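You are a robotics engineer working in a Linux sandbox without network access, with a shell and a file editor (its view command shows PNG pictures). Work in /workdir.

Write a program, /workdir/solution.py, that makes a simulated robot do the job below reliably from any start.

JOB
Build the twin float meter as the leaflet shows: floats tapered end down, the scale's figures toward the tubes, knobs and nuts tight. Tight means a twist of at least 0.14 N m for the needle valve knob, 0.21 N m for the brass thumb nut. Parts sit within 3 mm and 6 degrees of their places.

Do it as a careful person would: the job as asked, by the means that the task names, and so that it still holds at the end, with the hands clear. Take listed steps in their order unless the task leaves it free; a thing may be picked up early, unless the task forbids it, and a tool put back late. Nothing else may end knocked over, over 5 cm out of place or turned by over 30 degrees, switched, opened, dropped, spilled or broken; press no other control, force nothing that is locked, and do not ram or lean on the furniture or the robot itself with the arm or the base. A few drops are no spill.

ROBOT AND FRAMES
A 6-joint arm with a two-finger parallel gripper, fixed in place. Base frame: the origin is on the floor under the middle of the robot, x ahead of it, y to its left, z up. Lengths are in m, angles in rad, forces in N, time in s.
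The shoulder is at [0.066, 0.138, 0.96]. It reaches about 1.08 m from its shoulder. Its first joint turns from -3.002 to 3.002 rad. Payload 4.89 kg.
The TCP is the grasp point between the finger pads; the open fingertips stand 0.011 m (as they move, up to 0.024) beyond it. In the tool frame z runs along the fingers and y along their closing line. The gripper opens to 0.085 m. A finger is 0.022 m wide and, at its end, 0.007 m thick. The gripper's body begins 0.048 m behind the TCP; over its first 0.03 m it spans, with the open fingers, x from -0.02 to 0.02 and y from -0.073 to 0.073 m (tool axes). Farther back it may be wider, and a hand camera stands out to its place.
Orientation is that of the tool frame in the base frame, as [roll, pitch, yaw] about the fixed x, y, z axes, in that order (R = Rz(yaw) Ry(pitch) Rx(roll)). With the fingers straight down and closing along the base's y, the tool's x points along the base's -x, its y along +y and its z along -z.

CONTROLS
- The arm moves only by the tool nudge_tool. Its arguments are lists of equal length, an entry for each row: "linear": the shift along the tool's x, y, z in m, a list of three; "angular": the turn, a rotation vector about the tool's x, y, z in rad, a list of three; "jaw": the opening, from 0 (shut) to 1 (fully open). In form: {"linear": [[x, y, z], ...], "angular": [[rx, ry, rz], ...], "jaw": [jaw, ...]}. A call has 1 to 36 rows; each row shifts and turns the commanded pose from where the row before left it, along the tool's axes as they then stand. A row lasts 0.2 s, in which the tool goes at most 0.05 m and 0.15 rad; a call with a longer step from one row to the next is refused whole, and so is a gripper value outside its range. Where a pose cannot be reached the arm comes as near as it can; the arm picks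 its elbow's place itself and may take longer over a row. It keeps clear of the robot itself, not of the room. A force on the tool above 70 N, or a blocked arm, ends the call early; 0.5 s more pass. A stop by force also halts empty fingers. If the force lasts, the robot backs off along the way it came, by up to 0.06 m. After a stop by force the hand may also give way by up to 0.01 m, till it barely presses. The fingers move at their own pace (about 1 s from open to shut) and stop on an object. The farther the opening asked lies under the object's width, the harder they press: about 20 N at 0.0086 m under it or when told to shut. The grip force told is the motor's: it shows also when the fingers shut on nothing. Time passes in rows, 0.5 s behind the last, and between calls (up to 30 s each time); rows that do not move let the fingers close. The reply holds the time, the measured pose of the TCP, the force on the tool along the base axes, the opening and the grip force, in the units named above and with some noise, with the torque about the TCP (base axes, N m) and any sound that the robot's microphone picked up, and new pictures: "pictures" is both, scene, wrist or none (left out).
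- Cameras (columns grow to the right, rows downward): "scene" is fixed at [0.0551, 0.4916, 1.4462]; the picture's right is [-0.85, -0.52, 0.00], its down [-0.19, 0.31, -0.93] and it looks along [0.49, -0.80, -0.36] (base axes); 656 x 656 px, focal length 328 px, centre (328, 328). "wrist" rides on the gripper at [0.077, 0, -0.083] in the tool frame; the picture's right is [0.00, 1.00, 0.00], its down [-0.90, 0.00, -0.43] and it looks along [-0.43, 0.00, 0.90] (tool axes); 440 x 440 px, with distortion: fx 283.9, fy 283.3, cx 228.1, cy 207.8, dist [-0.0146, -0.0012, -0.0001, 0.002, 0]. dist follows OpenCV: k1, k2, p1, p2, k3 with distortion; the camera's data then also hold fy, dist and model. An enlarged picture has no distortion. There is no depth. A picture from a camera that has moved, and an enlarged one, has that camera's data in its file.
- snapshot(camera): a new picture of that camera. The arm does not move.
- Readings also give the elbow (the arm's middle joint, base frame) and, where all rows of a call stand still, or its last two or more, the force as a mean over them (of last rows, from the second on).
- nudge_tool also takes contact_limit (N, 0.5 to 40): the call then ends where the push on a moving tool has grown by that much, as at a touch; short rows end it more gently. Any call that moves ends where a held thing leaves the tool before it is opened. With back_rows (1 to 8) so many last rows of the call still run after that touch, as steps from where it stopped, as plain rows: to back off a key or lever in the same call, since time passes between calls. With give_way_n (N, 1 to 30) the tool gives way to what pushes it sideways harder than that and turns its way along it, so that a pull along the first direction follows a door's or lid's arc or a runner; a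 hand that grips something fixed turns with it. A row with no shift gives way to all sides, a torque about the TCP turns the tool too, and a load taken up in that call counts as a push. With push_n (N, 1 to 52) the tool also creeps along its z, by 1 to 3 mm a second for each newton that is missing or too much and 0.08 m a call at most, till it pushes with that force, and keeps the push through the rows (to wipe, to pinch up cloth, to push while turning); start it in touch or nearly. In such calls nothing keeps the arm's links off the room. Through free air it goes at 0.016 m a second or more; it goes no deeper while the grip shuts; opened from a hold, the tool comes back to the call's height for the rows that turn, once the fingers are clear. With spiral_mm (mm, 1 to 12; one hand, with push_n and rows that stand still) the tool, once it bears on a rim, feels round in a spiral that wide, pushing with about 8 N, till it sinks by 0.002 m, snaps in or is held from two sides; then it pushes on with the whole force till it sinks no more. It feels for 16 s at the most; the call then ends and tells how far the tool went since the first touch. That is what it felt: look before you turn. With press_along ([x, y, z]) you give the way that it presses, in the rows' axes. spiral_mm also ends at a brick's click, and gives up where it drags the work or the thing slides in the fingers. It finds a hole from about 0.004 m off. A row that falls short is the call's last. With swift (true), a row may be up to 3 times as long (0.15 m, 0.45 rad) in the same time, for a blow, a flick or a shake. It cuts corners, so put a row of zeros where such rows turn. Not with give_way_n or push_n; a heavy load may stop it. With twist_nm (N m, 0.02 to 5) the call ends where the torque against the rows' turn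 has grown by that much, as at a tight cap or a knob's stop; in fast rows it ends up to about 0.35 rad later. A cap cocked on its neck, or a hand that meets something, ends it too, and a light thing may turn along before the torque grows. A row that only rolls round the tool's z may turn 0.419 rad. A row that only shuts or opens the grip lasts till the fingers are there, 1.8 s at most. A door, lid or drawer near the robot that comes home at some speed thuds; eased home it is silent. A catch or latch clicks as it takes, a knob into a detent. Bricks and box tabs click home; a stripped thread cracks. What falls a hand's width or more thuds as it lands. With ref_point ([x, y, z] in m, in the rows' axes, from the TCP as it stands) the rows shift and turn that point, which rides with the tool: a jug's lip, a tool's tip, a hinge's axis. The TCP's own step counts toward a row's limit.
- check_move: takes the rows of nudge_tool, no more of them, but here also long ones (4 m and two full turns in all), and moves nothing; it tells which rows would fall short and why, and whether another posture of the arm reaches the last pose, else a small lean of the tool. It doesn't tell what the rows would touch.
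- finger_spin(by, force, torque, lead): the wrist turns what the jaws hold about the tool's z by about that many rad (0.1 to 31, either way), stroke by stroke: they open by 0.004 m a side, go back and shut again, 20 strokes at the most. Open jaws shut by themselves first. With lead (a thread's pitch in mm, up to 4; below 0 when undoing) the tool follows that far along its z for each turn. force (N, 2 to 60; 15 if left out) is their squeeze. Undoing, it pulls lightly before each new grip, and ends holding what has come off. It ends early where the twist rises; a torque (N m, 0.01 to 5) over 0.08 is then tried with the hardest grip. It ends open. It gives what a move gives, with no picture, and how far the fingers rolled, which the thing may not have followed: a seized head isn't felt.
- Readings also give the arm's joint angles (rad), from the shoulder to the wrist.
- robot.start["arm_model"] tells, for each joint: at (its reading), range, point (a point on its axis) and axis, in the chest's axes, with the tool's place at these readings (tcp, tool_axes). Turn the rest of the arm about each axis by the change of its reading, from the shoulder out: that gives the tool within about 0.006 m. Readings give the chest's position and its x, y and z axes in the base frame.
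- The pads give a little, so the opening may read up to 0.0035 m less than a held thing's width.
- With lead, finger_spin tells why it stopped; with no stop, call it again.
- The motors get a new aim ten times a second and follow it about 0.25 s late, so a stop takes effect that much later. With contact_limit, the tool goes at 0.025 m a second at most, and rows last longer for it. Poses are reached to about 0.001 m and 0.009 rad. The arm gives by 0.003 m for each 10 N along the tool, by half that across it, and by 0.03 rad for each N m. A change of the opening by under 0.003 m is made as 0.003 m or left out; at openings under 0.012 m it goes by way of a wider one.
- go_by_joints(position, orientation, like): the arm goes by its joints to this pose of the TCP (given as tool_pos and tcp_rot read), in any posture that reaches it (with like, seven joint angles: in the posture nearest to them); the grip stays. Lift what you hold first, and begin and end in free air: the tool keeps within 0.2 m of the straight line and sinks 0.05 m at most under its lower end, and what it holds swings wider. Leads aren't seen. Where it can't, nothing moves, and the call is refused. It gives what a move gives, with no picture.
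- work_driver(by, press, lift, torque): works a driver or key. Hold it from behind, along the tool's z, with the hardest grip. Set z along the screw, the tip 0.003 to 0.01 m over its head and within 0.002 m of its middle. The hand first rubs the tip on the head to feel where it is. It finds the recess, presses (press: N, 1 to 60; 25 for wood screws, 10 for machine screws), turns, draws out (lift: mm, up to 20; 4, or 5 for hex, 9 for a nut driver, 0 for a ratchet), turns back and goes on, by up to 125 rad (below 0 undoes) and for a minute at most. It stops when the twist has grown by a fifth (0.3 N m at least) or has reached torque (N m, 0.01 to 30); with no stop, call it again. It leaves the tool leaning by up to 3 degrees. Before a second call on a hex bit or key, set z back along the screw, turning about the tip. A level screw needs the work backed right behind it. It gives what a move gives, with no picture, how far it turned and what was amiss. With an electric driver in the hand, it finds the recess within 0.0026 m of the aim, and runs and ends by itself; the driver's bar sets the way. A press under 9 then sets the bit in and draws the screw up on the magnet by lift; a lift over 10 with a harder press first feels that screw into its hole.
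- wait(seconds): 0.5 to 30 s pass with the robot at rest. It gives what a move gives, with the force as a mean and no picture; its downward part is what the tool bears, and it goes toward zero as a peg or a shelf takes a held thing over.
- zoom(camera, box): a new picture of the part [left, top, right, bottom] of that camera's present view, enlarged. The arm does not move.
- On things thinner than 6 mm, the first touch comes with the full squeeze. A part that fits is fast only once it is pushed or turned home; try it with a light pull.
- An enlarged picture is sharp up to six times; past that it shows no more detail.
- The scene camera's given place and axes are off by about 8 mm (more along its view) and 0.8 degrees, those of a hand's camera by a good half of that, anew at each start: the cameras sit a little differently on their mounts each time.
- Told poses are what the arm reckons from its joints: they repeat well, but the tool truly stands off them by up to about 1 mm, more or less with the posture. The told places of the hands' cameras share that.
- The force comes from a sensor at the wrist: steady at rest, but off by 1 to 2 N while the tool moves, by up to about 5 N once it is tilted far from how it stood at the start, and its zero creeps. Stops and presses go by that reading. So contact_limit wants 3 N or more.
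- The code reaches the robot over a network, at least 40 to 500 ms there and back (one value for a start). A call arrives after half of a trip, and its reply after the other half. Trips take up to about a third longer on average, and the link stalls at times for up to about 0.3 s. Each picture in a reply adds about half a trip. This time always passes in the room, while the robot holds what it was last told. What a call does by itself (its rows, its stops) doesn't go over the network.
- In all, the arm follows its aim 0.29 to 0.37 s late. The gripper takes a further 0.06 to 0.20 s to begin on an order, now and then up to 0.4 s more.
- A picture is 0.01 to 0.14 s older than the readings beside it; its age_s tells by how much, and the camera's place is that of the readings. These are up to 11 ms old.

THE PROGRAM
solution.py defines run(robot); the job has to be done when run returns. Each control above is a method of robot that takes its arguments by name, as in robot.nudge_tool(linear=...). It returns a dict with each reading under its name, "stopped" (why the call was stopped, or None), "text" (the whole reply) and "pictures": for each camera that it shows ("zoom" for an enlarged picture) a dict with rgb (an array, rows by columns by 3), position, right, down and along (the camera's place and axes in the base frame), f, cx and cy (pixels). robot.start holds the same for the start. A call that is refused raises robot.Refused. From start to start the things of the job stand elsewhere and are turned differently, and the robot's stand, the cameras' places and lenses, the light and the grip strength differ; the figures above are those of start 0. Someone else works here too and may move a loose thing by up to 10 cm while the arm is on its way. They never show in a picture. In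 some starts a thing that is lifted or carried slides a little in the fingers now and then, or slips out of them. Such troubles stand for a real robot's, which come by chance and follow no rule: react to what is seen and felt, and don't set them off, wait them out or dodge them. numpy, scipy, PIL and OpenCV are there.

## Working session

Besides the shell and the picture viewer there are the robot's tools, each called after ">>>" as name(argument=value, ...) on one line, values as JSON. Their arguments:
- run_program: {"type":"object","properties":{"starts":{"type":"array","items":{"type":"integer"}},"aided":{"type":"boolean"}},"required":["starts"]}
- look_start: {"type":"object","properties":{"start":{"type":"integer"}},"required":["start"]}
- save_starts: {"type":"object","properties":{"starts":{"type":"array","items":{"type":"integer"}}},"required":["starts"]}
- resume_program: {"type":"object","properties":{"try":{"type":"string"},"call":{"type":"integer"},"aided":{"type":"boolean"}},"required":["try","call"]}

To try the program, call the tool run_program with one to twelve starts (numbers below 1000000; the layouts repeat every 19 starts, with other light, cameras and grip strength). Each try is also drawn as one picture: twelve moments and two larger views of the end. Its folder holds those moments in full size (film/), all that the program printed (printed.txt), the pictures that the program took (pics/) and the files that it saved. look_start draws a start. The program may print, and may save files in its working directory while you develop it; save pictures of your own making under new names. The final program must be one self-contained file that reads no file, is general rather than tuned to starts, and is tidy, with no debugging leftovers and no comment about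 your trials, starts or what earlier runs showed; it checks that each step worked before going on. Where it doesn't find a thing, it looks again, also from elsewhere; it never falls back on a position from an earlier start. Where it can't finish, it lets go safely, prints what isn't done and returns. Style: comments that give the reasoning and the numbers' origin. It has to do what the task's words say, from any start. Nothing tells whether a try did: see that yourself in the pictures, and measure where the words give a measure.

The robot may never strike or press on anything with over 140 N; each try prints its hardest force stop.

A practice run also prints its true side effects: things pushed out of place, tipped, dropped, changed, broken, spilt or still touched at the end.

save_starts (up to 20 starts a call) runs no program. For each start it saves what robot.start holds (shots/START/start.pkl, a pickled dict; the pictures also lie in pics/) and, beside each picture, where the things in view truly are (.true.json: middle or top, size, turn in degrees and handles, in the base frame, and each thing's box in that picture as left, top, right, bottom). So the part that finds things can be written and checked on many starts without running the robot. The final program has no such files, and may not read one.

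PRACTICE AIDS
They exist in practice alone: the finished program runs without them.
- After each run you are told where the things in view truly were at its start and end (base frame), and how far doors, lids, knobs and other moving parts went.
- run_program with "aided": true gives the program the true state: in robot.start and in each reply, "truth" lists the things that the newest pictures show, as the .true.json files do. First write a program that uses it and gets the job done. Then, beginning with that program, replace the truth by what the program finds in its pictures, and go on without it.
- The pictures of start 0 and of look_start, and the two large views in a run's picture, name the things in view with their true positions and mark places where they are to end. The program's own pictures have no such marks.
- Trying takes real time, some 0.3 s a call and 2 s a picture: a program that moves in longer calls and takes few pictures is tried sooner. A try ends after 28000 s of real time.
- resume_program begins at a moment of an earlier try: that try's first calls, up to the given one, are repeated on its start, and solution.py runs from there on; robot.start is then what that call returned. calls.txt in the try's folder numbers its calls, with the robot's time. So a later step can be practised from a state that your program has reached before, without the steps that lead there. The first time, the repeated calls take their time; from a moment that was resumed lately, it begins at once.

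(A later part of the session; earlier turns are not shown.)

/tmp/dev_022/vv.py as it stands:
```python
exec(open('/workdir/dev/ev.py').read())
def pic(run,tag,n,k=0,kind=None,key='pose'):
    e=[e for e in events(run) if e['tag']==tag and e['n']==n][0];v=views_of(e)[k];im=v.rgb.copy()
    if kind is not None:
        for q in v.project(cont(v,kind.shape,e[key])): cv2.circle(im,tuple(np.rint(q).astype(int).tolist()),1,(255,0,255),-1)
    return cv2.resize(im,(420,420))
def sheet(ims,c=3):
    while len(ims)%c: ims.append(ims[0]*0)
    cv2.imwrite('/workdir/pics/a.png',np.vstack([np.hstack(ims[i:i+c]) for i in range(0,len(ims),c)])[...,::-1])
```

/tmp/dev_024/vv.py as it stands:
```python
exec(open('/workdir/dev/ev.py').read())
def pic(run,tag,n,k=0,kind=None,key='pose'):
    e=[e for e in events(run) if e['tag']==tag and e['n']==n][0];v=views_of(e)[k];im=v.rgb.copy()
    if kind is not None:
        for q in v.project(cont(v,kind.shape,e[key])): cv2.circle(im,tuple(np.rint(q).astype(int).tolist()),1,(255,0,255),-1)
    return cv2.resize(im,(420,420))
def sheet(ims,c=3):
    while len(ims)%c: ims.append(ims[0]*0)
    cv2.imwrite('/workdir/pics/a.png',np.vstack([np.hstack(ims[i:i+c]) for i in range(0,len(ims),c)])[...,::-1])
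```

```bash
cd /workdir; awk '$1>=890 && $1<=1135' runs/026_start226/log.txt | grep -v "  lower" | cut -c1-170 | head -90
```

```text
   890  362 look round [np.float32(0.7), 0, 0, np.float32(-0.6)] [-0. -1. -0.]
   890  362 plan 0 1.14 grip [0.0, 3.9, 89.3] 10 slant 10
   900  364 hover scale plate q0.45 c0.05 s0.00 e0.40 n56 at [0.0, -18.0, 76.0] tilt 0 [0.2, -0.1, -0.0]
   907  367 shut 79.9 39.5 [ 0.1 -0.6  0.6]
   924  371 inhand 0.47 45 0.75 False [-0.6, 0.3, 3.5] [-0.1  0.1  0.3] gap 79.9
   931  374 inhand 0.72 51 0.72 True [0.5, 0.5, -0.1] [-0.   0.5  0.1] gap 79.9
   941  379 feel [0.0, 0.0, 0.0] above 2.7 off [0.3, -0.2, 2.7]
   944  380 slot end False [42.4, 0.5, 12.8] [-0.5 -0.8 -0.1]
   947  381 righted False [ 0.  -0.1  2.1] [ 0.02 -0.04  0.01] [1.9, 0.6, 12.5]
   948  382 slot above 12.6
   954  386 inhand 0.65 50 0.65 True [0.3, -0.2, -0.0] [0.  0.3 0. ] gap 79.9
   965  391 feel [0.0, 0.0, 0.0] above 2.4 off [0.1, -0.0, 2.4]
   968  392 slot end False [42.3, 0.2, 12.6] [ 0.  -0.1  0.1]
   971  393 righted False [-0.5  0.4  2.1] [-0.01 -0.09 -0.01] [1.9, -0.1, 12.7]
   973  394 slot above 12.8
   978  398 inhand 0.58 50 0.58 True [0.7, 0.0, -0.1] [-0.   0.6  0.1] gap 79.9
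   989  403 feel [0.0, 0.0, 0.0] above 2.6 off [-0.2, -0.2, 2.5]
   992  404 slot end False [42.7, 0.1, 12.6] [-0.4 -0.2  0.1]
   995  405 righted False [0.4 0.5 1.6] [ 0.01 -0.02 -0.01] [2.0, 0.1, 12.7]
   996  406 slot above 12.7
  1002  410 inhand 0.45 50 0.56 False [0.4, -0.0, 1.9] [0.  0.2 0. ] gap 79.9
  1014  415 feel [0.0, 0.0, 0.0] above 0.9 off [-0.2, -0.4, 0.8]
  1017  416 slot end False [42.7, 0.0, 10.0] [0.3 0.3 2.8]
  1020  417 righted False [ 0.2 -0.2  3.6] [0.05 0.02 0.  ] [3.0, 0.7, 10.8]
  1021  418 slot above 10.8
  1023  419 TROUBLE it doesn't go into its place []
  1029  423 inhand 0.46 53 0.46 True [0.7, 0.1, -0.1] [ 0.   0.5 -0. ] gap 79.9
  1039  427 feel [0.0, 0.0, 0.0] above 0.5 off [0.1, -0.2, 0.4]
  1042  428 slot end False [42.5, 0.2, 10.2] [ 0.  -0.1 -0.1]
  1045  429 righted False [-0.4  0.3  1.8] [ 0.01 -0.03 -0.02] [1.9, -0.6, 10.2]
  1046  430 slot above 10.3
  1052  434 inhand 0.47 53 0.47 True [0.8, -0.0, -0.1] [ 0.1  0.6 -0.1] gap 79.9
  1063  438 feel [0.0, 0.0, 0.0] above 0.6 off [0.2, 0.2, 0.6]
  1066  439 slot end False [42.3, 0.2, 10.1] [-0.4  0.9 -0.7]
  1068  440 righted False [-0.4 -0.3  1.6] [ 0.   -0.08 -0.01] [2.1, 0.2, 10.4]
  1070  441 slot above 10.4
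  1076  445 inhand 0.41 54 0.6 False [6.2, -0.2, -3.7] [0.  7.4 0. ] gap 79.9
  1082  448 inhand 0.4 44 0.82 False [-10.0, 0.2, 0.4] [ -0.2 -10.   -0.6] gap 79.9
  1088  451 inhand 0.72 46 0.72 True [1.4, -0.3, -0.1] [0.  0.8 0.1] gap 79.9
  1098  456 feel [0.0, 0.0, 0.0] above 4.6 off [-0.2, -0.9, 4.6]
  1104  460 feel [0.3, -0.3, 0.0] above 4.6 off [0.4, 0.0, 4.6]
  1110  464 feel [-0.3, 0.3, -0.0] above 4.6 off [0.1, 0.3, 4.7]
  1116  468 feel [0.6, -0.7, 0.0] above 4.4 off [0.5, -0.3, 4.4]
  1121  471 feel [-0.6, 0.7, -0.0] above 0.5 off [-1.3, 0.3, 0.5]
  1124  472 slot end False [42.7, -0.9, 10.1] [ 0.   0.4 -0.1]
  1127  473 righted False [ 0.6  0.1 -0.4] [-0.12 -0.06 -0.02] [2.6, -1.1, 9.9]
  1131  475 slot above -1.4
```

```bash
cd /workdir; for r in 025 026; do echo "== $r"; for d in runs/${r}_start*; do echo "# $d"; grep -E "slot end|righted|slot above" $d/log.txt | awk '/slot end/{e=$5" "$6$7$8} /righted/{r=$4" "$(NF-2)$(NF-1)$NF} /slot above/{print $1, "end",e,"| righted",r,"| above",$5; e=""}' ; done; done | head -190; grep -n "HOLDER\|FRAME_TRAY\|TRAY_FLOOR" dev/p20_models.py
```

```text
== 025
# runs/025_start204
415 end True [39.2,-2.3,8.9] | righted False [-0.7,-2.1,9.4] | above 0.9
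747 end False [40.0,1.3,10.0] | righted True [-0.7,2.3,14.8] | above 14.7
829 end False [40.0,1.8,10.0] | righted True [0.3,2.5,14.8] | above 14.5
915 end False [40.0,1.8,10.0] | righted False [1.0,2.4,10.2] | above 0.3
1208 end False [39.7,2.3,10.1] | righted True [0.5,2.2,14.4] | above 14.3
1302 end False [40.0,2.4,10.0] | righted True [-0.5,3.0,14.2] | above 14.2
1423 end False [40.0,0.4,10.0] | righted True [0.1,1.2,14.3] | above 14.1
1502 end False [40.0,1.8,10.0] | righted True [0.5,2.4,15.1] | above 14.5
1560 end False [40.0,1.3,10.0] | righted True [0.7,2.1,14.9] | above 14.6
1617 end False [40.0,1.3,10.0] | righted True [0.3,2.5,14.4] | above 14.4
1675 end False [39.9,1.6,9.9] | righted True [0.1,2.3,14.6] | above 14.7
1720 end False [40.0,0.4,10.0] | righted True [-0.4,1.7,14.0] | above 13.9
1755 end False [39.8,1.1,9.7] | righted True [0.0,1.5,14.9] | above 15.1
1781 end False [39.7,0.8,9.9] | righted True [0.4,1.6,14.9] | above 15.3
1998 end False [40.0,0.0,10.0] | righted True [1.7,0.6,12.9] | above 0.1
2071 end False [39.5,0.3,10.1] | righted True [-0.2,-0.0,14.5] | above 14.8
2094 end False [39.8,0.1,9.8] | righted True [-0.5,0.0,14.4] | above 14.5
# runs/025_start208
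340 end True [39.7,1.6,10.0] | righted False [0.3,1.7,10.2] | above 0.3
429 end False [40.0,1.1,10.0] | righted False [-0.1,0.9,10.4] | above 0.0
519 end True [40.0,-0.2,9.6] | righted False [0.1,-0.4,9.7] | above -0.0
567 end False [39.8,0.0,9.9] | righted False [-0.5,0.3,9.9] | above 0.2
1122 end False [40.1,1.9,9.7] | righted False [-0.4,2.1,9.6] | above 0.1
1182 end True [39.9,0.3,10.0] | righted False [0.4,0.4,9.5] | above -0.3
1235 end False [39.4,0.5,9.7] | righted False [-0.5,0.3,10.1] | above -0.1
1398 end True [39.8,0.7,10.1] | righted False [0.1,1.5,10.2] | above 0.1
1445 end False [39.9,0.1,9.9] | righted False [-0.0,-0.3,10.2] | above 0.0
1728 end True [40.1,-0.1,9.7] | righted False [-0.0,0.0,8.8] | above -0.7
1774 end False [39.5,1.2,12.9] | righted False [-0.6,1.1,12.0] | above 5.3
1885 end True [39.7,0.1,9.4] | righted False [0.3,0.2,9.0] | above -0.5
1931 end False [40.1,0.4,10.0] | righted False [0.5,0.5,9.6] | above 0.0
2051 end True [39.9,0.7,9.7] | righted False [0.2,0.6,9.6] | above -0.7
# runs/025_start213
563 end True [40.2,0.9,9.3] | righted False [0.6,1.0,9.9] | above 0.5
1006 end False [40.0,0.9,10.0] | righted False [-0.5,1.0,9.4] | above 2.6
1097 end False [39.5,0.5,10.1] | righted False [0.1,0.6,9.4] | above -0.4
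1178 end False [39.9,0.8,10.2] | righted False [0.0,0.8,10.9] | above -0.0
1269 end False [39.9,1.0,10.1] | righted False [0.1,1.4,10.9] | above -0.1
1340 end False [39.7,0.6,10.0] | righted True [-0.5,0.3,14.8] | above 14.8
1374 end False [40.2,0.6,10.2] | righted False [0.4,0.0,10.6] | above -0.1
1533 end False [40.0,0.4,10.0] | righted False [0.4,0.8,9.4] | above 0.4
1613 end False [39.8,0.4,9.7] | righted False [-0.1,0.6,10.2] | above -0.1
1685 end False [39.7,0.1,9.8] | righted False [-0.4,-0.2,10.2] | above -0.1
1763 end False [40.0,0.6,10.0] | righted False [-0.0,0.5,9.8] | above -0.2
# runs/025_start216
707 end False [39.9,1.8,9.7] | righted False [-0.1,1.7,10.1] | above 0.4
771 end True [40.2,0.2,10.2] | righted False [0.8,0.4,10.0] | above -0.1
829 end False [39.7,0.5,9.9] | righted False [-0.6,0.7,10.5] | above -0.1
1145 end True [40.3,-1.0,9.7] | righted False [0.7,-1.5,10.2] | above 0.3
1531 end False [39.8,1.3,10.1] | righted False [-0.2,1.2,9.8] | above -0.4
1821 end False [39.9,1.6,10.0] | righted False [-0.3,2.2,9.8] | above -0.2
1934 end False [39.9,1.4,10.0] | righted False [-0.2,1.2,9.5] | above -0.3
2047 end False [39.9,1.5,9.9] | righted False [0.6,1.4,10.8] | above -0.0
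# runs/025_start222
683 end False [40.0,0.0,10.0] | righted False [-0.3,1.2,13.5] | above 13.6
710 end False [40.0,0.5,10.0] | righted True [-1.0,1.1,13.6] | above 13.4
733 end False [40.3,0.1,10.1] | righted True [-0.1,0.7,13.8] | above 13.6
757 end False [40.0,-0.0,10.0] | righted False [0.5,0.6,10.0] | above -1.0
827 end True [40.0,0.4,9.7] | righted False [0.7,0.3,10.0] | above -0.1
873 end False [40.1,-0.6,10.2] | righted False [0.0,-0.6,10.7] | above -0.2
995 end False [40.1,-0.0,9.9] | righted False [0.5,-0.5,9.7] | above -0.5
1059 end True [39.8,0.3,9.2] | righted False [0.0,0.2,9.3] | above 0.4
1105 end False [40.1,-0.4,10.1] | righted False [0.3,-0.2,9.6] | above 0.2
1227 end False [40.0,-0.0,10.0] | righted False [1.0,0.5,10.2] | above -1.3
1299 end True [39.4,0.5,10.1] | righted False [-0.4,0.5,10.6] | above -1.3
1348 end False [39.8,-0.1,9.8] | righted True [-0.5,0.1,14.8] | above 14.6
1374 end False [40.0,-0.1,10.0] | righted False [0.0,-0.2,9.7] | above -0.2
# runs/025_start226
344 end False [39.9,0.2,10.1] | righted False [0.4,1.2,9.9] | above -0.6
408 end True [39.8,-0.2,10.0] | righted False [0.4,0.3,10.1] | above -0.2
459 end False [40.0,0.2,10.1] | righted False [-0.3,0.4,10.5] | above 0.1
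588 end True [39.8,-1.2,10.3] | righted False [0.5,-0.8,10.2] | above 1.4
639 end False [39.9,0.2,10.0] | righted False [-0.3,0.1,9.4] | above -0.5
837 end True [40.4,0.2,9.7] | righted False [0.9,0.1,9.8] | above 0.8
885 end False [39.8,0.2,9.6] | righted True [-0.2,0.3,13.9] | above 13.5
918 end False [39.9,-0.1,9.8] | righted False [-0.1,-0.1,9.3] | above -0.1
1054 end True [39.2,-0.8,9.4] | righted False [-0.6,-0.6,10.2] | above 1.5
1461 end False [40.0,-0.0,10.0] | righted False [0.0,-0.0,10.4] | above 0.2
1609 end False [39.9,2.2,10.0] | righted False [-0.3,2.6,10.0] | above -1.7
1733 end False [40.1,0.8,10.3] | righted False [0.2,0.6,9.7] | above -1.4
1800 end False [39.9,0.4,9.9] | righted False [0.1,0.4,9.5] | above -1.6
1866 end False [40.4,0.1,9.9] | righted False [0.2,-0.3,9.3] | above -0.2
1953 end False [40.1,1.0,10.4] | righted False [0.4,0.6,10.0] | above -1.6
2026 end False [40.1,0.1,10.0] | righted False [-0.1,-0.5,9.7] | above -0.3
2101 end False [39.5,0.7,9.9] | righted False [0.1,0.0,9.1] | above -1.7
== 026
# runs/026_start204
379 end True [39.3,-0.3,9.9] | righted False [0.3,0.5,10.1] | above 0.4
460 end False [42.5,1.2,9.9] | righted False [1.8,1.5,9.3] | above -0.7
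550 end True [40.2,-0.1,10.3] | righted False [0.4,-0.2,9.6] | above -0.2
599 end False [42.3,0.3,10.0] | righted False [2.5,0.8,9.7] | above 0.1
690 end True [39.6,0.2,9.2] | righted False [0.5,0.1,8.8] | above -0.2
738 end False [42.6,0.2,10.1] | righted False [2.4,-0.2,10.0] | above -0.2
1153 end False [42.2,-1.9,9.9] | righted False [2.4,-1.9,10.3] | above -0.1
1322 end False [42.5,0.4,10.0] | righted True [1.8,1.3,14.3] | above 14.2
1344 end False [42.5,-0.0,10.0] | righted True [2.1,1.4,14.8] | above 14.6
1382 end False [41.8,0.9,9.8] | righted True [1.5,1.7,14.7] | above 14.6
1410 end False [42.5,0.4,10.0] | righted True [2.2,1.4,14.3] | above 14.1
1432 end False [42.5,-0.0,10.0] | righted True [2.3,-0.4,14.2] | above 14.0
1457 end False [42.5,0.0,10.0] | righted True [2.7,1.0,14.6] | above 0.0
1541 end True [39.8,0.5,10.0] | righted False [0.5,0.3,10.2] | above -0.1
1619 end False [41.7,1.5,9.8] | righted True [1.7,1.3,14.7] | above 15.0
1642 end False [42.7,0.3,9.9] | righted True [2.9,0.5,14.2] | above 14.3
1664 end False [42.3,0.2,10.0] | righted True [2.0,0.6,14.9] | above 14.7
1688 end False [42.3,0.0,10.1] | righted True [3.4,-0.0,14.5] | above 14.5
1710 end False [42.8,0.2,10.0] | righted True [3.3,0.4,14.4] | above 13.8
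1734 end False [42.6,-0.5,9.8] | righted True [3.7,-0.1,14.6] | above 14.1
1759 end False [42.8,-0.6,9.9] | righted True [2.7,-0.1,14.2] | above 14.4
# runs/026_start206
378 end True [39.9,-0.8,10.0] | righted False [0.3,-1.3,9.8] | above 0.3
452 end False [42.3,0.1,9.6] | righted False [2.7,0.4,9.9] | above -0.1
519 end True [39.9,0.2,10.1] | righted False [0.3,0.4,10.8] | above -0.1
570 end False [42.8,0.4,10.0] | righted False [2.5,0.5,9.7] | above 0.2
677 end True [40.2,0.5,10.0] | righted False [0.8,0.5,9.2] | above 0.0
728 end False [42.5,0.3,10.0] | righted False [2.2,0.5,10.3] | above 0.1
870 end True [39.7,1.1,9.1] | righted False [-0.3,1.1,9.6] | above 0.6
936 end False [42.2,0.7,9.8] | righted False [1.4,0.6,9.3] | above -0.1
1003 end True [39.9,0.2,10.5] | righted False [0.9,0.2,11.0] | above -0.1
1053 end False [42.0,0.2,9.7] | righted False [1.2,0.3,10.3] | above 0.1
1235 end True [39.6,-0.1,9.7] | righted False [-1.0,-0.1,10.0] | above 0.7
1296 end False [42.5,0.4,9.9] | righted False [2.7,-0.2,10.4] | above 0.3
1362 end True [39.8,-0.0,9.4] | righted False [0.4,-0.0,10.0] | above 0.5
1454 end True [40.0,0.7,9.9] | righted False [0.7,0.7,10.1] | above -0.5
1500 end False [42.5,0.2,10.0] | righted False [1.9,-0.2,10.5] | above 0.1
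1624 end True [39.3,1.3,9.7] | righted False [-0.4,1.1,10.1] | above -1.6
# runs/026_start210
327 end True [39.5,-0.5,9.7] | righted False [0.4,-0.5,9.9] | above 0.7
376 end False [42.7,0.3,10.2] | righted False [2.4,0.1,10.5] | above 0.3
535 end True [39.4,-0.7,9.9] | righted False [-0.9,-1.4,9.6] | above -0.2
601 end False [42.4,0.2,9.9] | righted False [1.8,-0.1,10.2] | above -1.8
714 end True [39.9,-0.0,10.6] | righted False [0.1,0.8,10.6] | above 0.4
802 end True [40.1,-0.4,10.0] | righted False [0.6,-0.1,10.0] | above 0.2
859 end False [42.3,-0.6,9.9] | righted True [2.4,-0.5,14.5] | above 0.2
1012 end True [39.3,0.0,9.8] | righted False [-0.1,0.1,9.6] | above 0.4
1067 end False [42.4,-0.3,9.9] | righted False [2.6,-0.1,9.0] | above -0.4
1124 end True [39.8,-0.3,10.1] | righted False [-0.3,-0.1,9.0] | above -0.1
1190 end False [42.6,-0.9,10.1] | righted False [2.4,-0.6,9.5] | above -0.0
1422 end True [39.9,-0.8,10.5] | righted False [0.2,-0.9,9.7] | above -0.0
1498 end False [42.4,-0.3,9.8] | righted False [1.8,0.3,10.4] | above -2.5
1561 end True [40.2,-0.3,9.8] | righted False [0.4,-0.3,9.9] | above 0.2
1682 end True [39.6,0.8,10.4] | righted False [-0.0,0.9,10.2] | above -0.4
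# runs/026_start216
353 end True [40.0,-0.2,9.6] | righted False [0.1,-0.1,9.2] | above 0.1
407 end False [42.7,0.4,10.0] | righted False [2.3,0.9,9.5] | above 0.1
510 end True [39.8,0.8,10.4] | righted False [0.4,0.7,9.8] | above 0.2
581 end False [42.4,0.9,10.1] | righted False [2.0,1.2,9.7] | above -0.1
1516 end False [42.5,0.4,10.0] | righted False [2.4,1.3,9.7] | above -0.4
1581 end True [39.4,0.1,9.8] | righted False [-0.1,-0.3,10.6] | above 0.1
# runs/026_start221
# runs/026_start226
475 end True [39.8,1.9,9.7] | righted False [-0.3,2.0,9.9] | above 1.1
538 end False [42.2,0.1,9.9] | righted False [2.5,-0.4,10.3] | above 0.7
603 end True [40.0,0.3,10.4] | righted False [0.8,-0.1,9.9] | above 0.0
654 end False [42.5,-0.4,10.0] | righted False [1.8,-0.0,9.7] | above -0.1
872 end True [40.1,-2.2,9.6] | righted False [0.7,-2.4,10.0] | above 0.6
948 end False [42.4,0.5,12.8] | righted False [1.9,0.6,12.5] | above 12.6
973 end False [42.3,0.2,12.6] | righted False [1.9,-0.1,12.7] | above 12.8
996 end False [42.7,0.1,12.6] | righted False [2.0,0.1,12.7] | above 12.7
1021 end False [42.7,0.0,10.0] | righted False [3.0,0.7,10.8] | above 10.8
1046 end False [42.5,0.2,10.2] | righted False [1.9,-0.6,10.2] | above 10.3
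1070 end False [42.3,0.2,10.1] | righted False [2.1,0.2,10.4] | above 10.4
1131 end False [42.7,-0.9,10.1] | righted False [2.6,-1.1,9.9] | above -1.4
1199 end True [39.5,0.5,10.4] | righted False [0.3,0.2,10.4] | above -0.0
1263 end False [42.1,-0.8,10.0] | righted False [1.8,-1.7,9.8] | above -0.0
1358 end True [39.5,-0.2,10.0] | righted False [0.1,-0.3,9.3] | above 0.0
70:TRAY_FLOOR, TRAY_RIM = 4, 12
76:    return Shape([Box((-125, 125), (-130, 130), (0, TRAY_FLOOR))] + rims + holders,
80:TUBE_HOLDERS = ((-60.5, 84, 16.5), (39.5, 84, 13.5))
81:KNOB_HOLDERS = ((-88, -87), (-28, -87))
82:SCALE_HOLDER, GUARD_HOLDER = 103.5, 47.5
83:TUBE_TRAY = tray_shape([Post(x, y, r, (0, 16)) for x, y, r in TUBE_HOLDERS],
84:                       [circle(x, y, 16, r - w, 16) for x, y, r in TUBE_HOLDERS for w in (0, 3)])
85:FRAME_TRAY = tray_shape([Box((-46, 46), (y - 6, y + 6), (0, 20)) for y in (SCALE_HOLDER, GUARD_HOLDER)]
86:                        + [Post(x, y, 7, (0, 12)) for x, y in KNOB_HOLDERS],
87:                        [rectangle(0, y, 20, 46, 6, (10, 2)) for y in (SCALE_HOLDER, GUARD_HOLDER)]
88:                        + [circle(x, y, 12, r, 10) for x, y in KNOB_HOLDERS for r in (3.5, 7)])
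```

```bash
cd /workdir; awk '$1>=248 && $1<=480' runs/026_start221/log.txt | cut -c1-260 | head -50; cat dev/y3.py
```

```text
   248  109 DROP scale plate from [171.0, 27.0, 126.0]
   249  110 HEARD ['heard: thud']
   251  111 TROUBLE dropped on purpose []
   262  117 inspect 2 ['scale plate q0.78 c0.69 s0.07 e0.15 n142 at [180.0, 28.0, 46.0] tilt 88']
   271  119 inspect 3 ['scale plate q0.51 c0.49 s0.12 e0.14 n214 at [183.0, 23.0, 37.0] tilt 83']
   301  149 guesses scale plate 50 [(np.float64(1.15), [0.17, 0.025, 0.046]), (np.float64(1.03), [0.177, 0.025, 0.048]), (np.float64(0.75), [0.541, -0.1, 0.045]), (np.float64(0.75), [0.542, 0.018, 0.06]), (np.float64(0.61), [0.176, 0.021, 0.052])]
   319  153 inspect 2 ['scale plate q0.38 c0.41 s0.08 e0.05 n121 at [181.0, 40.0, 6.0] tilt 90']
   332  157 inspect 2 ['scale plate q0.20 c0.97 s0.80 e0.04 n156 at [582.0, -86.0, 2.0] tilt 90']
   342  161 inspect 2 ['scale plate q0.27 c0.99 s0.75 e0.04 n155 at [585.0, 24.0, 2.0] tilt 90']
   342  161 guesses scale plate 10 [(np.float64(1.03), [0.177, 0.025, 0.048]), (np.float64(0.87), [0.158, 0.001, 0.056]), (np.float64(0.78), [0.161, -0.001, 0.056]), (np.float64(0.74), [0.166, 0.038, 0.028]), (np.float64(0.59), [0.149, 0.039, 0.028])]
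   366  165 inspect 2 ['scale plate q1.14 c0.85 s0.05 e0.34 n100 at [174.0, 11.0, 56.0] tilt 180']
   373  167 inspect 3 ['scale plate q1.13 c0.89 s0.02 e0.26 n162 at [172.0, 20.0, 54.0] tilt 7']
   387  171 inspect 2 ['scale plate q0.63 c0.40 s0.04 e0.27 n92 at [164.0, 21.0, 46.0] tilt 80']
   397  175 inspect 2 ['scale plate q0.34 c0.32 s0.19 e0.21 n130 at [171.0, -2.0, 29.0] tilt 78']
   406  179 inspect 2 ['scale plate q0.63 c0.65 s0.35 e0.34 n95 at [136.0, -30.0, 52.0] tilt 24']
   418  183 inspect 2 ['scale plate q1.28 c0.86 s0.00 e0.42 n102 at [175.0, 25.0, 53.0] tilt 79']
   425  185 look round [0, np.float32(-0.9), 0, np.float32(-0.3)] [-0.  -1.   0.1]
   431  187 look round [0, np.float32(-0.3), np.float32(-0.3), np.float32(-0.9)] [-0.  -1.   0.1]
   431  187 FOUND ([175.0, 25.0, 53.0], 101) true [([171.0, 18.0, 56.0], 10, 5)]
   472  190 STOPPED stopped in row 5: the force on the tool passed its limit at 78 N (the readings are from after the stop); the commanded pose is now the measured one
   472  190 TROUBLE the arm was stopped on its way: stopped in row 5: the force on the tool passed its limit at 78 N (the readings are from after the stop); the commanded pose is now the measured one []
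exec(open('/workdir/dev/vv.py').read())
ims=[]
for a in sys.argv[1:]:
    run,n=a.split(':');e=[e for e in events(run) if e['tag']=='inspect' and e['n']==int(n)][0]
    w=world_of(e);w.attitude=w.base.pose.R;V=views_of(e);k=KINDS[e['kinds'][0]]
    f=recognise(w,Evidence(V,w.standing()),k,e['place']);print(a,show(f,w.base.pose))
    for v in V[-2:]:
        im=v.rgb.copy()
        for q in v.project(cont(v,k.shape,f.pose)): cv2.circle(im,tuple(np.rint(q).astype(int).tolist()),1,(255,0,255),-1)
        ims.append(cv2.resize(im,(420,420)))
sheet(ims,4)
```

```bash
cd /workdir; cat dev/p65_recognise.py
```

```text
# --------------------------------------------------------- recognising parts

@functools.lru_cache(None)
def attitudes(kind):
    """The ways in which a part may stand, lean or lie, as rotations."""
    # Each entry has a turn about y, then a tilt about x (degrees), and how many headings are tried.
    if kind.turned:
        ways = [(0, 0, 1), (0, 22, 8), (0, 56, 12), (0, 90, 20), (0, 124, 12), (0, 158, 8), (0, 180, 1)]
    else:
        ways = [(0, tilt, 24) for tilt in (0, 90, -90, 180)]
        ways += [(spin, tilt, 16) for tilt in (-70, -45, -20, 20, 45, 70) for spin in range(0, 360, 45)] * kind.plate
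        # A plate may also stay on its edge with one corner on a tray's rim, or on its side.
        ways += [(spin, 0, 24) for spin in (-9, 9, -90, 90)] * kind.plate
        ways += [(spin, tilt, 16) for tilt in (0, 45, 90) for spin in (20, 45, 70, 90)] * kind.mirrored
    return [turn(2 * np.pi * k / count * EZ) @ turn(np.radians(tilt) * EX) @ turn(np.radians(spin) * EY)
            for spin, tilt, count in ways for k in range(count) if 0 <= tilt <= 90 or not kind.mirrored]


def is_level(R):
    return abs(R[2, 2]) > np.cos(0.02)


def apart(kind, a, b):
    """How far apart two poses of a part are, where that is most."""
    return np.linalg.norm(a(kind.hull) - b(kind.hull), axis=1).max()


def in_sight(place, eye, things):
    return not any(blocked(np.array([place + 6 * MM * EZ]), eye, solid, thing.pose)[0]
                   for thing in things for solid in thing.shape.opaque if solid.high[2] > 25 * MM)


def roundness(plan, radius):
    """The lesser of a blurred map's two curvatures: about 1 on a round patch of that radius, 0 on a line."""
    down, across = np.gradient(cv2.GaussianBlur(plan, (0, 0), radius))
    (a, b), c = np.gradient(down), np.gradient(across, axis=1)
    return 5 * radius ** 2 * np.maximum(-(a + c) / 2 - np.hypot((a - c) / 2, b), 0)


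class Evidence:
    """What some views show of the paints, but for what the things that are known account for."""

    def __init__(self, views, known):
        self.views, self.known, self.maps = views, known, {}

    def votes(self, view, paint):
        """For each pixel, from 1 (the paint) to -1 (another); 0 where it tells nothing."""
        if (view, paint) not in self.maps:
            open_to_view = np.ones(view.rgb.shape[:2], np.uint8)
            for thing in self.known:
                for coat in thing.coats:
                    points = thing.pose(coat.points)
                    if coat.paint in (None, paint) and view.camera.local(points)[:, 2].max() > 0.02:
                        cv2.fillConvexPoly(open_to_view, view.outline(points), 0, shift=4)
            self.maps[view, paint] = (2 * view.likeness(paint) - 1) * cv2.erode(open_to_view, np.ones((5, 5)))
        return self.maps[view, paint]

    def share(self, paint, plan, height):
        """For each place at a height, the share of the views that have the paint there."""
        votes = np.array([plan.draw(view, self.votes(view, paint), height) for view in self.views])
        return np.maximum(votes, 0).sum(0) / np.maximum(np.abs(votes).sum(0), 1.5)

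    def spots(self, paint, plan, height, allowed, count=6):
        """The places where the views agree best on a patch of the paint, at about a height."""
        share = self.share(paint, plan, height) * allowed
        if paint is BLACK:
            # The shadows along rims and edges are black too, but they are long, and have no bright cap.
            share = roundness(share + self.share(SILVER, plan, height + 10 * MM) * allowed, 6 * MM / plan.cell)
        else:
            share = cv2.GaussianBlur(share, (0, 0), 3 * MM / plan.cell)
        places = []
        while len(places) < count and share.max() > 0.1:
            # A broad patch gives one place: its middle.
            _, patches = cv2.connectedComponents((share > 0.6 * share.max()).astype(np.uint8))
            patch = patches == patches.flat[share.argmax()]
            places.append(np.r_[plan.places[patch].mean(0), height])
            share[cv2.dilate(patch.astype(np.uint8), np.ones((round(16 * MM / plan.cell) | 1,) * 2)) > 0] = 0
        return places

    def near(self, place, count=4):
        """The views that show a place, one from each standpoint, those that show it best first."""
        def room(view):
            return min(view.side / 2 - np.abs(view.project(place) - view.side / 2).max(), 0.04 * view.scale(place))
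        views = sorted((v for v in self.views if v.shows(place, 6) and in_sight(place, v.camera.p, self.known)),
                       key=room, reverse=True)
        return [v for k, v in enumerate(views)
                if all(np.linalg.norm(v.told.p - w.told.p) > 0.01 for w in views[:k])][:count]


class Shadows:
    """Slides a part's outlines, as the views would cast them on the floor, over the paints there."""
    CELLS = 64

    def __init__(self, evidence, views, kind, place, floor):
        self.kind, self.views, self.place, self.floor = kind, views, place, floor
        self.plan = Plan(place, kind.shape.size * 1.1, kind.shape.size * 2.2 / self.CELLS)
        weights = {coat.paint: coat.weight for coat in kind.coats}
        self.paints = list(weights)
        self.spectra = np.fft.rfft2([[weights[paint] * self.plan.draw(view, evidence.votes(view, paint), floor)
                                      for paint in self.paints] for view in views])

    def slide(self, R):
        """The votes that the part gathers in an attitude where it gathers most, and its pose there."""
        pose = Pose(self.place - R @ self.kind.shape.middle, R)
        pose = pose.shifted((self.floor - pose(self.kind.hull)[:, 2].min()) * EZ)
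        labels = np.zeros((len(self.views), self.CELLS, self.CELLS), np.uint8)
        for view, drawn in zip(self.views, labels):
            eye = view.camera.p
            for coat in self.kind.coats:
                if coat.shows(pose.local(eye)):
                    rays = pose(coat.points) - eye
                    cast = eye[:2] + rays[:, :2] * (self.floor - eye[2]) / np.minimum(rays[:, 2:], -0.02)
                    cells = np.rint(16 * (cast - self.plan.corner) / self.plan.cell).astype(np.int32)
                    cv2.fillConvexPoly(drawn, cv2.convexHull(cells), 1 + self.paints.index(coat.paint), shift=4)
        outlines = labels[:, None] == 1 + np.arange(len(self.paints))[:, None, None]
        votes = np.fft.irfft2((self.spectra * np.fft.rfft2(outlines).conj()).sum((0, 1)))
        reach = self.CELLS // 4
        votes = np.roll(votes, (reach, reach), (0, 1))[:2 * reach + 1, :2 * reach + 1]
        row, column = np.unravel_index(votes.argmax(), votes.shape)
        return votes.max(), pose.shifted(np.array([column - reach, row - reach, 0]) * self.plan.cell)

    def polish(self, votes, pose):
        """Tries small turns of the part; one that stands level stays so."""
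        for step in (0.16, 0.08, 0.04, 0.02):
            axes = [EZ] + [unit(np.cross(pose.axis, EZ)), pose.axis][:0 if is_level(pose.R) else 2 - self.kind.turned]
            for axis in axes:
                tries = [self.slide(turn(s * step * axis) @ pose.R) for s in (-1, 1)]
                votes, pose = max([(votes, pose)] + tries, key=lambda t: t[0])
        return pose


def rest(world, kind, pose):
    """The pose moved onto the floor that its lowest point is near to."""
    points = pose(kind.hull)
    lowest = points[points[:, 2] < points[:, 2].min() + 0.5 * MM].mean(0)
    return pose.shifted((world.floor(lowest + 3 * MM * EZ) - points[:, 2].min()) * EZ)


class Finding:
    """A part fitted to some views from a first pose, and how well they bear it out.

    `cover` is the share of its outline that has the right paint, `spill` the share of the rim
    round it that has its paint too, and `support` the share of its edges that are seen.
    `votes` is the sum of all votes within its outline.
    """

    def __init__(self, evidence, views, kind, pose, stiffness, search):
        others = [(thing.shape, thing.pose) for thing in evidence.known
                  if np.linalg.norm(thing.middle - pose.p) < thing.shape.size / 2 + 0.12]
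        wide = max(kind.shape.size / 30 / MM, 2.5)
        fit = Fit(views, kind.shape, pose, (wide, 0.8 * wide, 0.6 * wide, 1.5, 1.5, 1, 1), stiffness, others, search)
        self.kind, self.pose, self.support, self.points = kind, fit.pose, fit.support, fit.points
        inside, outside = [[0]], [[-1]]
        for view, slack in zip(views, fit.slack):
            pose, labels = fit.pose.shifted(slack), np.zeros(view.rgb.shape[:2], np.uint8)
            for k, coat in enumerate(kind.coats):
                if coat.shows(pose.local(view.camera.p)):
                    cv2.fillConvexPoly(labels, view.outline(pose(coat.points)), k + 1, shift=4)
            scale = view.scale(pose(kind.shape.middle))
            rim = cv2.dilate(labels, np.ones((round(6 * MM * scale) | 1,) * 2)) > 0
            free, stride = np.isinf(view.hand_depth), max(round((scale * 0.7 * MM) ** 2), 1)
            inside += [evidence.votes(view, coat.paint)[(labels == k + 1) & free][::stride].repeat(coat.weight)
                       for k, coat in enumerate(kind.coats)]
            outside.append(evidence.votes(view, kind.paint)[rim & (labels == 0) & free][::stride])
        self.cover, self.spill = (np.maximum(v, 0).sum() / max(np.abs(v).sum(), 0.5 * len(v))
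                                  for v in map(np.concatenate, (inside, outside)))
        self.votes = np.concatenate(inside).sum()
        self.discord = 0.1 * np.mean((fit.slack ** 2).sum(1)) / (2 * MM) ** 2
        # What shows less than a third of its edges proves little.
        whole = sum(len(kind.shape.contour(fit.pose.local(view.camera.p)).points) for view in views)
        self.quality = (self.cover - self.spill + self.support - self.discord) * min(3 * self.points / whole, 1)

    @property
    def middle(self):
        return self.pose(self.kind.shape.middle)


def sliding(evidence, views, kind, pose, search):
    """The finding for a part that keeps its height, and stays level if it was."""
    tilting = 1e5 if is_level(pose.R) else 0
    return Finding(evidence, views, kind, pose, (0, 0, 1e3, tilting, tilting, 0), search)


def resting(world, evidence, views, kind, pose, search):
    """The finding for a loose part, which stays on its floor."""
    finding = sliding(evidence, views, kind, pose, search)
    settled = rest(world, kind, finding.pose)
    return sliding(evidence, views, kind, settled, 4) if abs(settled.p[2] - finding.pose.p[2]) > 0.5 * MM else finding


WELL_SEEN = 0.65  # a right pose shows 0.7 to 0.9 of an opaque part's edges, a wrong one about 0.3


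def likeliest(findings):
    """Edges that are found count for a pose and those that are missing against it, however many it has."""
    points, votes = max(f.points for f in findings), max(max(f.votes for f in findings), 1)
    # A plate that is seen edge on covers little, and so easily has the right paint all over.
    return max(findings, key=lambda f: (f.votes / votes - f.discord if f.kind.plate else f.quality - f.support)
               + (f.support - 0.3) * f.points / points + 0.04 * is_level(f.pose.R))


def shaken(world, evidence, views, finding):
    """Fits again from attitudes close by while many edges are missing: the fit may have caught on wrong ones."""
    kind = finding.kind
    for step in np.array([9, 14]) * MM / kind.shape.size:
        if finding.support > WELL_SEEN:
            break
        axes = [heading(k * np.pi / 3) for k in range(6)] + [s * EZ for s in (-1, -0.5, 0.5, 1) if not kind.turned]
        poses = [rest(world, kind, finding.pose.turned(step * axis, finding.middle)) for axis in axes]
        finding = likeliest([finding] + [resting(world, evidence, views, kind, pose, 4) for pose in poses])
    upright = EZ * np.sign(finding.pose.axis[2])
    if not is_level(finding.pose.R) and angle(finding.pose.axis, upright) < 0.2:
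        pose = rest(world, kind, finding.pose.turned(swing(finding.pose.axis, upright), finding.middle))
        finding = likeliest([finding, resting(world, evidence, views, kind, pose, 4)])
    return finding


def bedded(kind, pose, heights):
    """The pose in which a plate would lie on ground of some heights: on the lowest plane that clears them all."""
    middle, up = pose(kind.shape.middle), pose.R[:, 1] * np.sign(pose.R[2, 1])
    points = pose(np.array(list(itertools.product(range(-38, 39, 4), [0], range(2, 103, 4)))) * MM)
    terms = np.c_[(middle - points)[:, :2], np.ones(len(points))]
    plane = linprog((0, 0, 1), -terms, -heights(points), bounds=(None, None)).x
    return pose.turned(swing(up, np.r_[plane[:2], 1]), middle).shifted((plane[2] + 2 * MM - middle[2]) * EZ)


def toppled(world, evidence, views, finding):
    """A plate may also lie or lean on other things: it is tried lying higher up, and in all poses round its top."""
    kind, obstacles = finding.kind, world.obstacles()
    balls = Thing(kind.name, kind.shape).balls() * [1, 1, 1, 0.5]

    def afloat(pose):
        return Finding(evidence, views, kind, pose, (0, 0, 0, 0, 0, 0), 4)

    def touches(pose, within):
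        return abs(obstacles.clearance(placed(balls, pose))) < within

    findings = [finding, afloat(finding.pose)]
    place = (finding.pose(kind.coats[-1].points).mean(0) + finding.middle) / 2
    for height in world.floor(finding.middle) + np.array([0, 8, 16, 24]) * MM:
        shadows = Shadows(evidence, views, kind, place, height)
        lying = max((shadows.slide(R) for R in attitudes(kind) if abs(R[2, 1]) > 0.99), key=lambda t: t[0])
        findings.append(afloat(shadows.polish(*lying)))
    pose = likeliest(findings).pose
    poses = [pose.turned(a * pose.R[:, 0], pose((0, 0, 99 * MM))) for a in np.arange(0.1, 6.2, 0.1)]
    findings += [afloat(pose) for pose in poses if touches(pose, 7 * MM)]
    best = likeliest([f for f in findings if touches(f.pose, 4 * MM)] or findings)
    if abs(best.pose.R[2, 1]) < 0.85:
        return best
    # What it lies on tells its slope better than the pictures do; but it may only just miss that.
    lying = likeliest([Finding(evidence, views, kind, bedded(kind, best.pose, under), (0, 0, 1e5, 1e7, 1e7, 0), 6)
                       for under in (obstacles.tops, lambda points: np.full(len(points), world.floor(best.middle)))])
    return lying if lying.quality > best.quality - 0.15 or apart(kind, lying.pose, best.pose) < 6 * MM else best


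def leaning(pose):
    """The poses of a plate in a slot, whose play lets it lean by about 3 degrees."""
    return [pose.turned(lean * pose.R[:, 0], pose((0, 0, 8 * MM))) for lean in (0, 0.048, -0.048)]


def cocked(pose):
    """The poses of a plate with one corner down in a slot, and its lower edge on the slot's end, 16 mm higher."""
    return [pose @ at_mm(s * (run - 41), 0, 0) @ Pose(R=turn(s * np.arctan2(16, run) * EY)) @ at_mm(-s * 40, 0, 0)
            for run in (76, 62, 48) for s in (-1, 1)]


def propped(pose):
    """The poses of a plate that stands on a holder's mouth and leans on the plate in the next, 56 mm away."""
    return [pose @ at_mm(0, 0, 16) @ Pose(R=turn(s * 0.6 * EX)) for s in (-1, 1)]


RED_CORNER = segment((-36, -2, 99), (-18, -2, 99), 9).points


def red_corner(world, views, pose):
    """How well the views bear out the red corner that the scale has on its face, at a pose; 0 if it is hidden."""
    corner, total = pose(RED_CORNER), 0
    for view in views:
        hidden = [blocked(corner, view.camera.p, solid, thing.pose)
                  for thing in world.standing() for solid in thing.shape.opaque]
        shown = corner[view.shows(corner) & ~np.any(hidden, 0)]
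        if pose.local(view.camera.p)[1] < -0.05 and len(shown) > 3:
            total += view.sample(view.likeness(RED), view.project(shown)[None]).mean() - 0.3
    return total


def look_alikes(pose):
    """The poses in which the scale has the same outline."""
    return [pose] + [pose.turned(np.pi * axis, pose(SCALE_SHAPE.middle)) for axis in pose.R.T]


def facing(world, views, kind, pose):
    """Of the poses in which a plate has the same outline, the one that it is taken to have."""
    if kind is GUARD:
        # Its faces are alike: the one that is to the front, or else on top, counts as its front.
        return max(pose, pose @ level_pose((0, 0, 0), np.pi), key=lambda p: p.R[:, 1] @ (world.base.pose.R[:, 1] - EZ))
    # Where no mark shows, it has turned the least since it was last seen; which side is its face was surest then.
    return max(look_alikes(pose),
               key=lambda p: red_corner(world, views, p) + 0.015 * (p.R * world.attitude).sum(0) @ (1, 2, 1))


def recognise(world, evidence, kind, place, thorough=True):
    """The best finding for a part of a kind that may be near a place, or None without a view of it."""
    seats = [seat for seat in world.holders
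             if kind in seat.kinds and np.linalg.norm(seat.middle - place) < kind.shape.size / 2]
    holders, in_base = [seat.pose for seat in seats], any(seat.carrier is world.base for seat in seats)
    if kind.plate:
        holders = [pose for slot in holders for pose in leaning(slot) + cocked(slot) + propped(slot) * (not in_base)]
    if not evidence.near(place):
        return None
    for ways in (attitudes(kind)[::3], attitudes(kind))[:1 + thorough]:
        views = evidence.near(place)
        shadows = Shadows(evidence, views, kind, place, world.floor(place))
        tries = sorted((shadows.slide(R) for R in ways), key=lambda t: -t[0])
        votes, pose = tries[0]
        if votes > 0 and evidence.near(pose(kind.shape.middle)):
            place = pose(kind.shape.middle)
    # Either end up is always tried, and the best few of the other attitudes that differ from each other.
    level, tilted = [], []
    for votes, pose in tries:
        picks, most = (level, 1 + thorough) if is_level(pose.R) else (tilted, 1 + 2 * thorough)
        if len(picks) < most and all(angle(pose.axis, other.axis) > 0.6 for other in picks):
            picks.append(shadows.polish(votes, pose))
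    search = 2 + kind.shape.size / 15 / MM
    held = [sliding(evidence, views, kind, pose, search) for pose in holders]
    for finding in held if in_base else ():
        # Before the white block and the tubes its paint tells nothing, so there its edges count double.
        finding.quality = max(finding.quality, 2 * finding.support)
    level, tilted = ([resting(world, evidence, views, kind, pose, search) for pose in poses]
                     for poses in (level, tilted))
    findings = [likeliest(group) for group in (level + held, tilted) if group]
    if thorough and likeliest(findings).support < WELL_SEEN:
        findings = [shaken(world, evidence, views, finding) for finding in findings]
    best = likeliest(findings)
    if kind.plate:
        slotted = [f for f, holder in zip(held, holders)
                   if abs(holder.local(f.pose.p)[1]) < 2.5 * MM and f.quality > max(best.quality - 0.15, 0.9)]
        if slotted:
            best = likeliest(slotted)
        elif thorough:
            best = toppled(world, evidence, views, best)
        best.pose = facing(world, views, kind, best.pose)
    return best
```

```bash
cd /workdir; OMP_NUM_THREADS=1 python3 dev/y3.py 026_start221:117 026_start221:119 026_start221:167 026_start221:183
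```

```text
026_start221:117 scale plate q0.81 c0.73 s0.07 e0.15 n93 at [183.0, 21.0, 43.0] tilt 93
026_start221:119 scale plate q0.51 c0.49 s0.12 e0.14 n214 at [183.0, 23.0, 37.0] tilt 83
026_start221:167 scale plate q1.13 c0.89 s0.02 e0.26 n162 at [172.0, 20.0, 54.0] tilt 7
026_start221:183 scale plate q1.28 c0.86 s0.00 e0.42 n102 at [175.0, 25.0, 53.0] tilt 79
```

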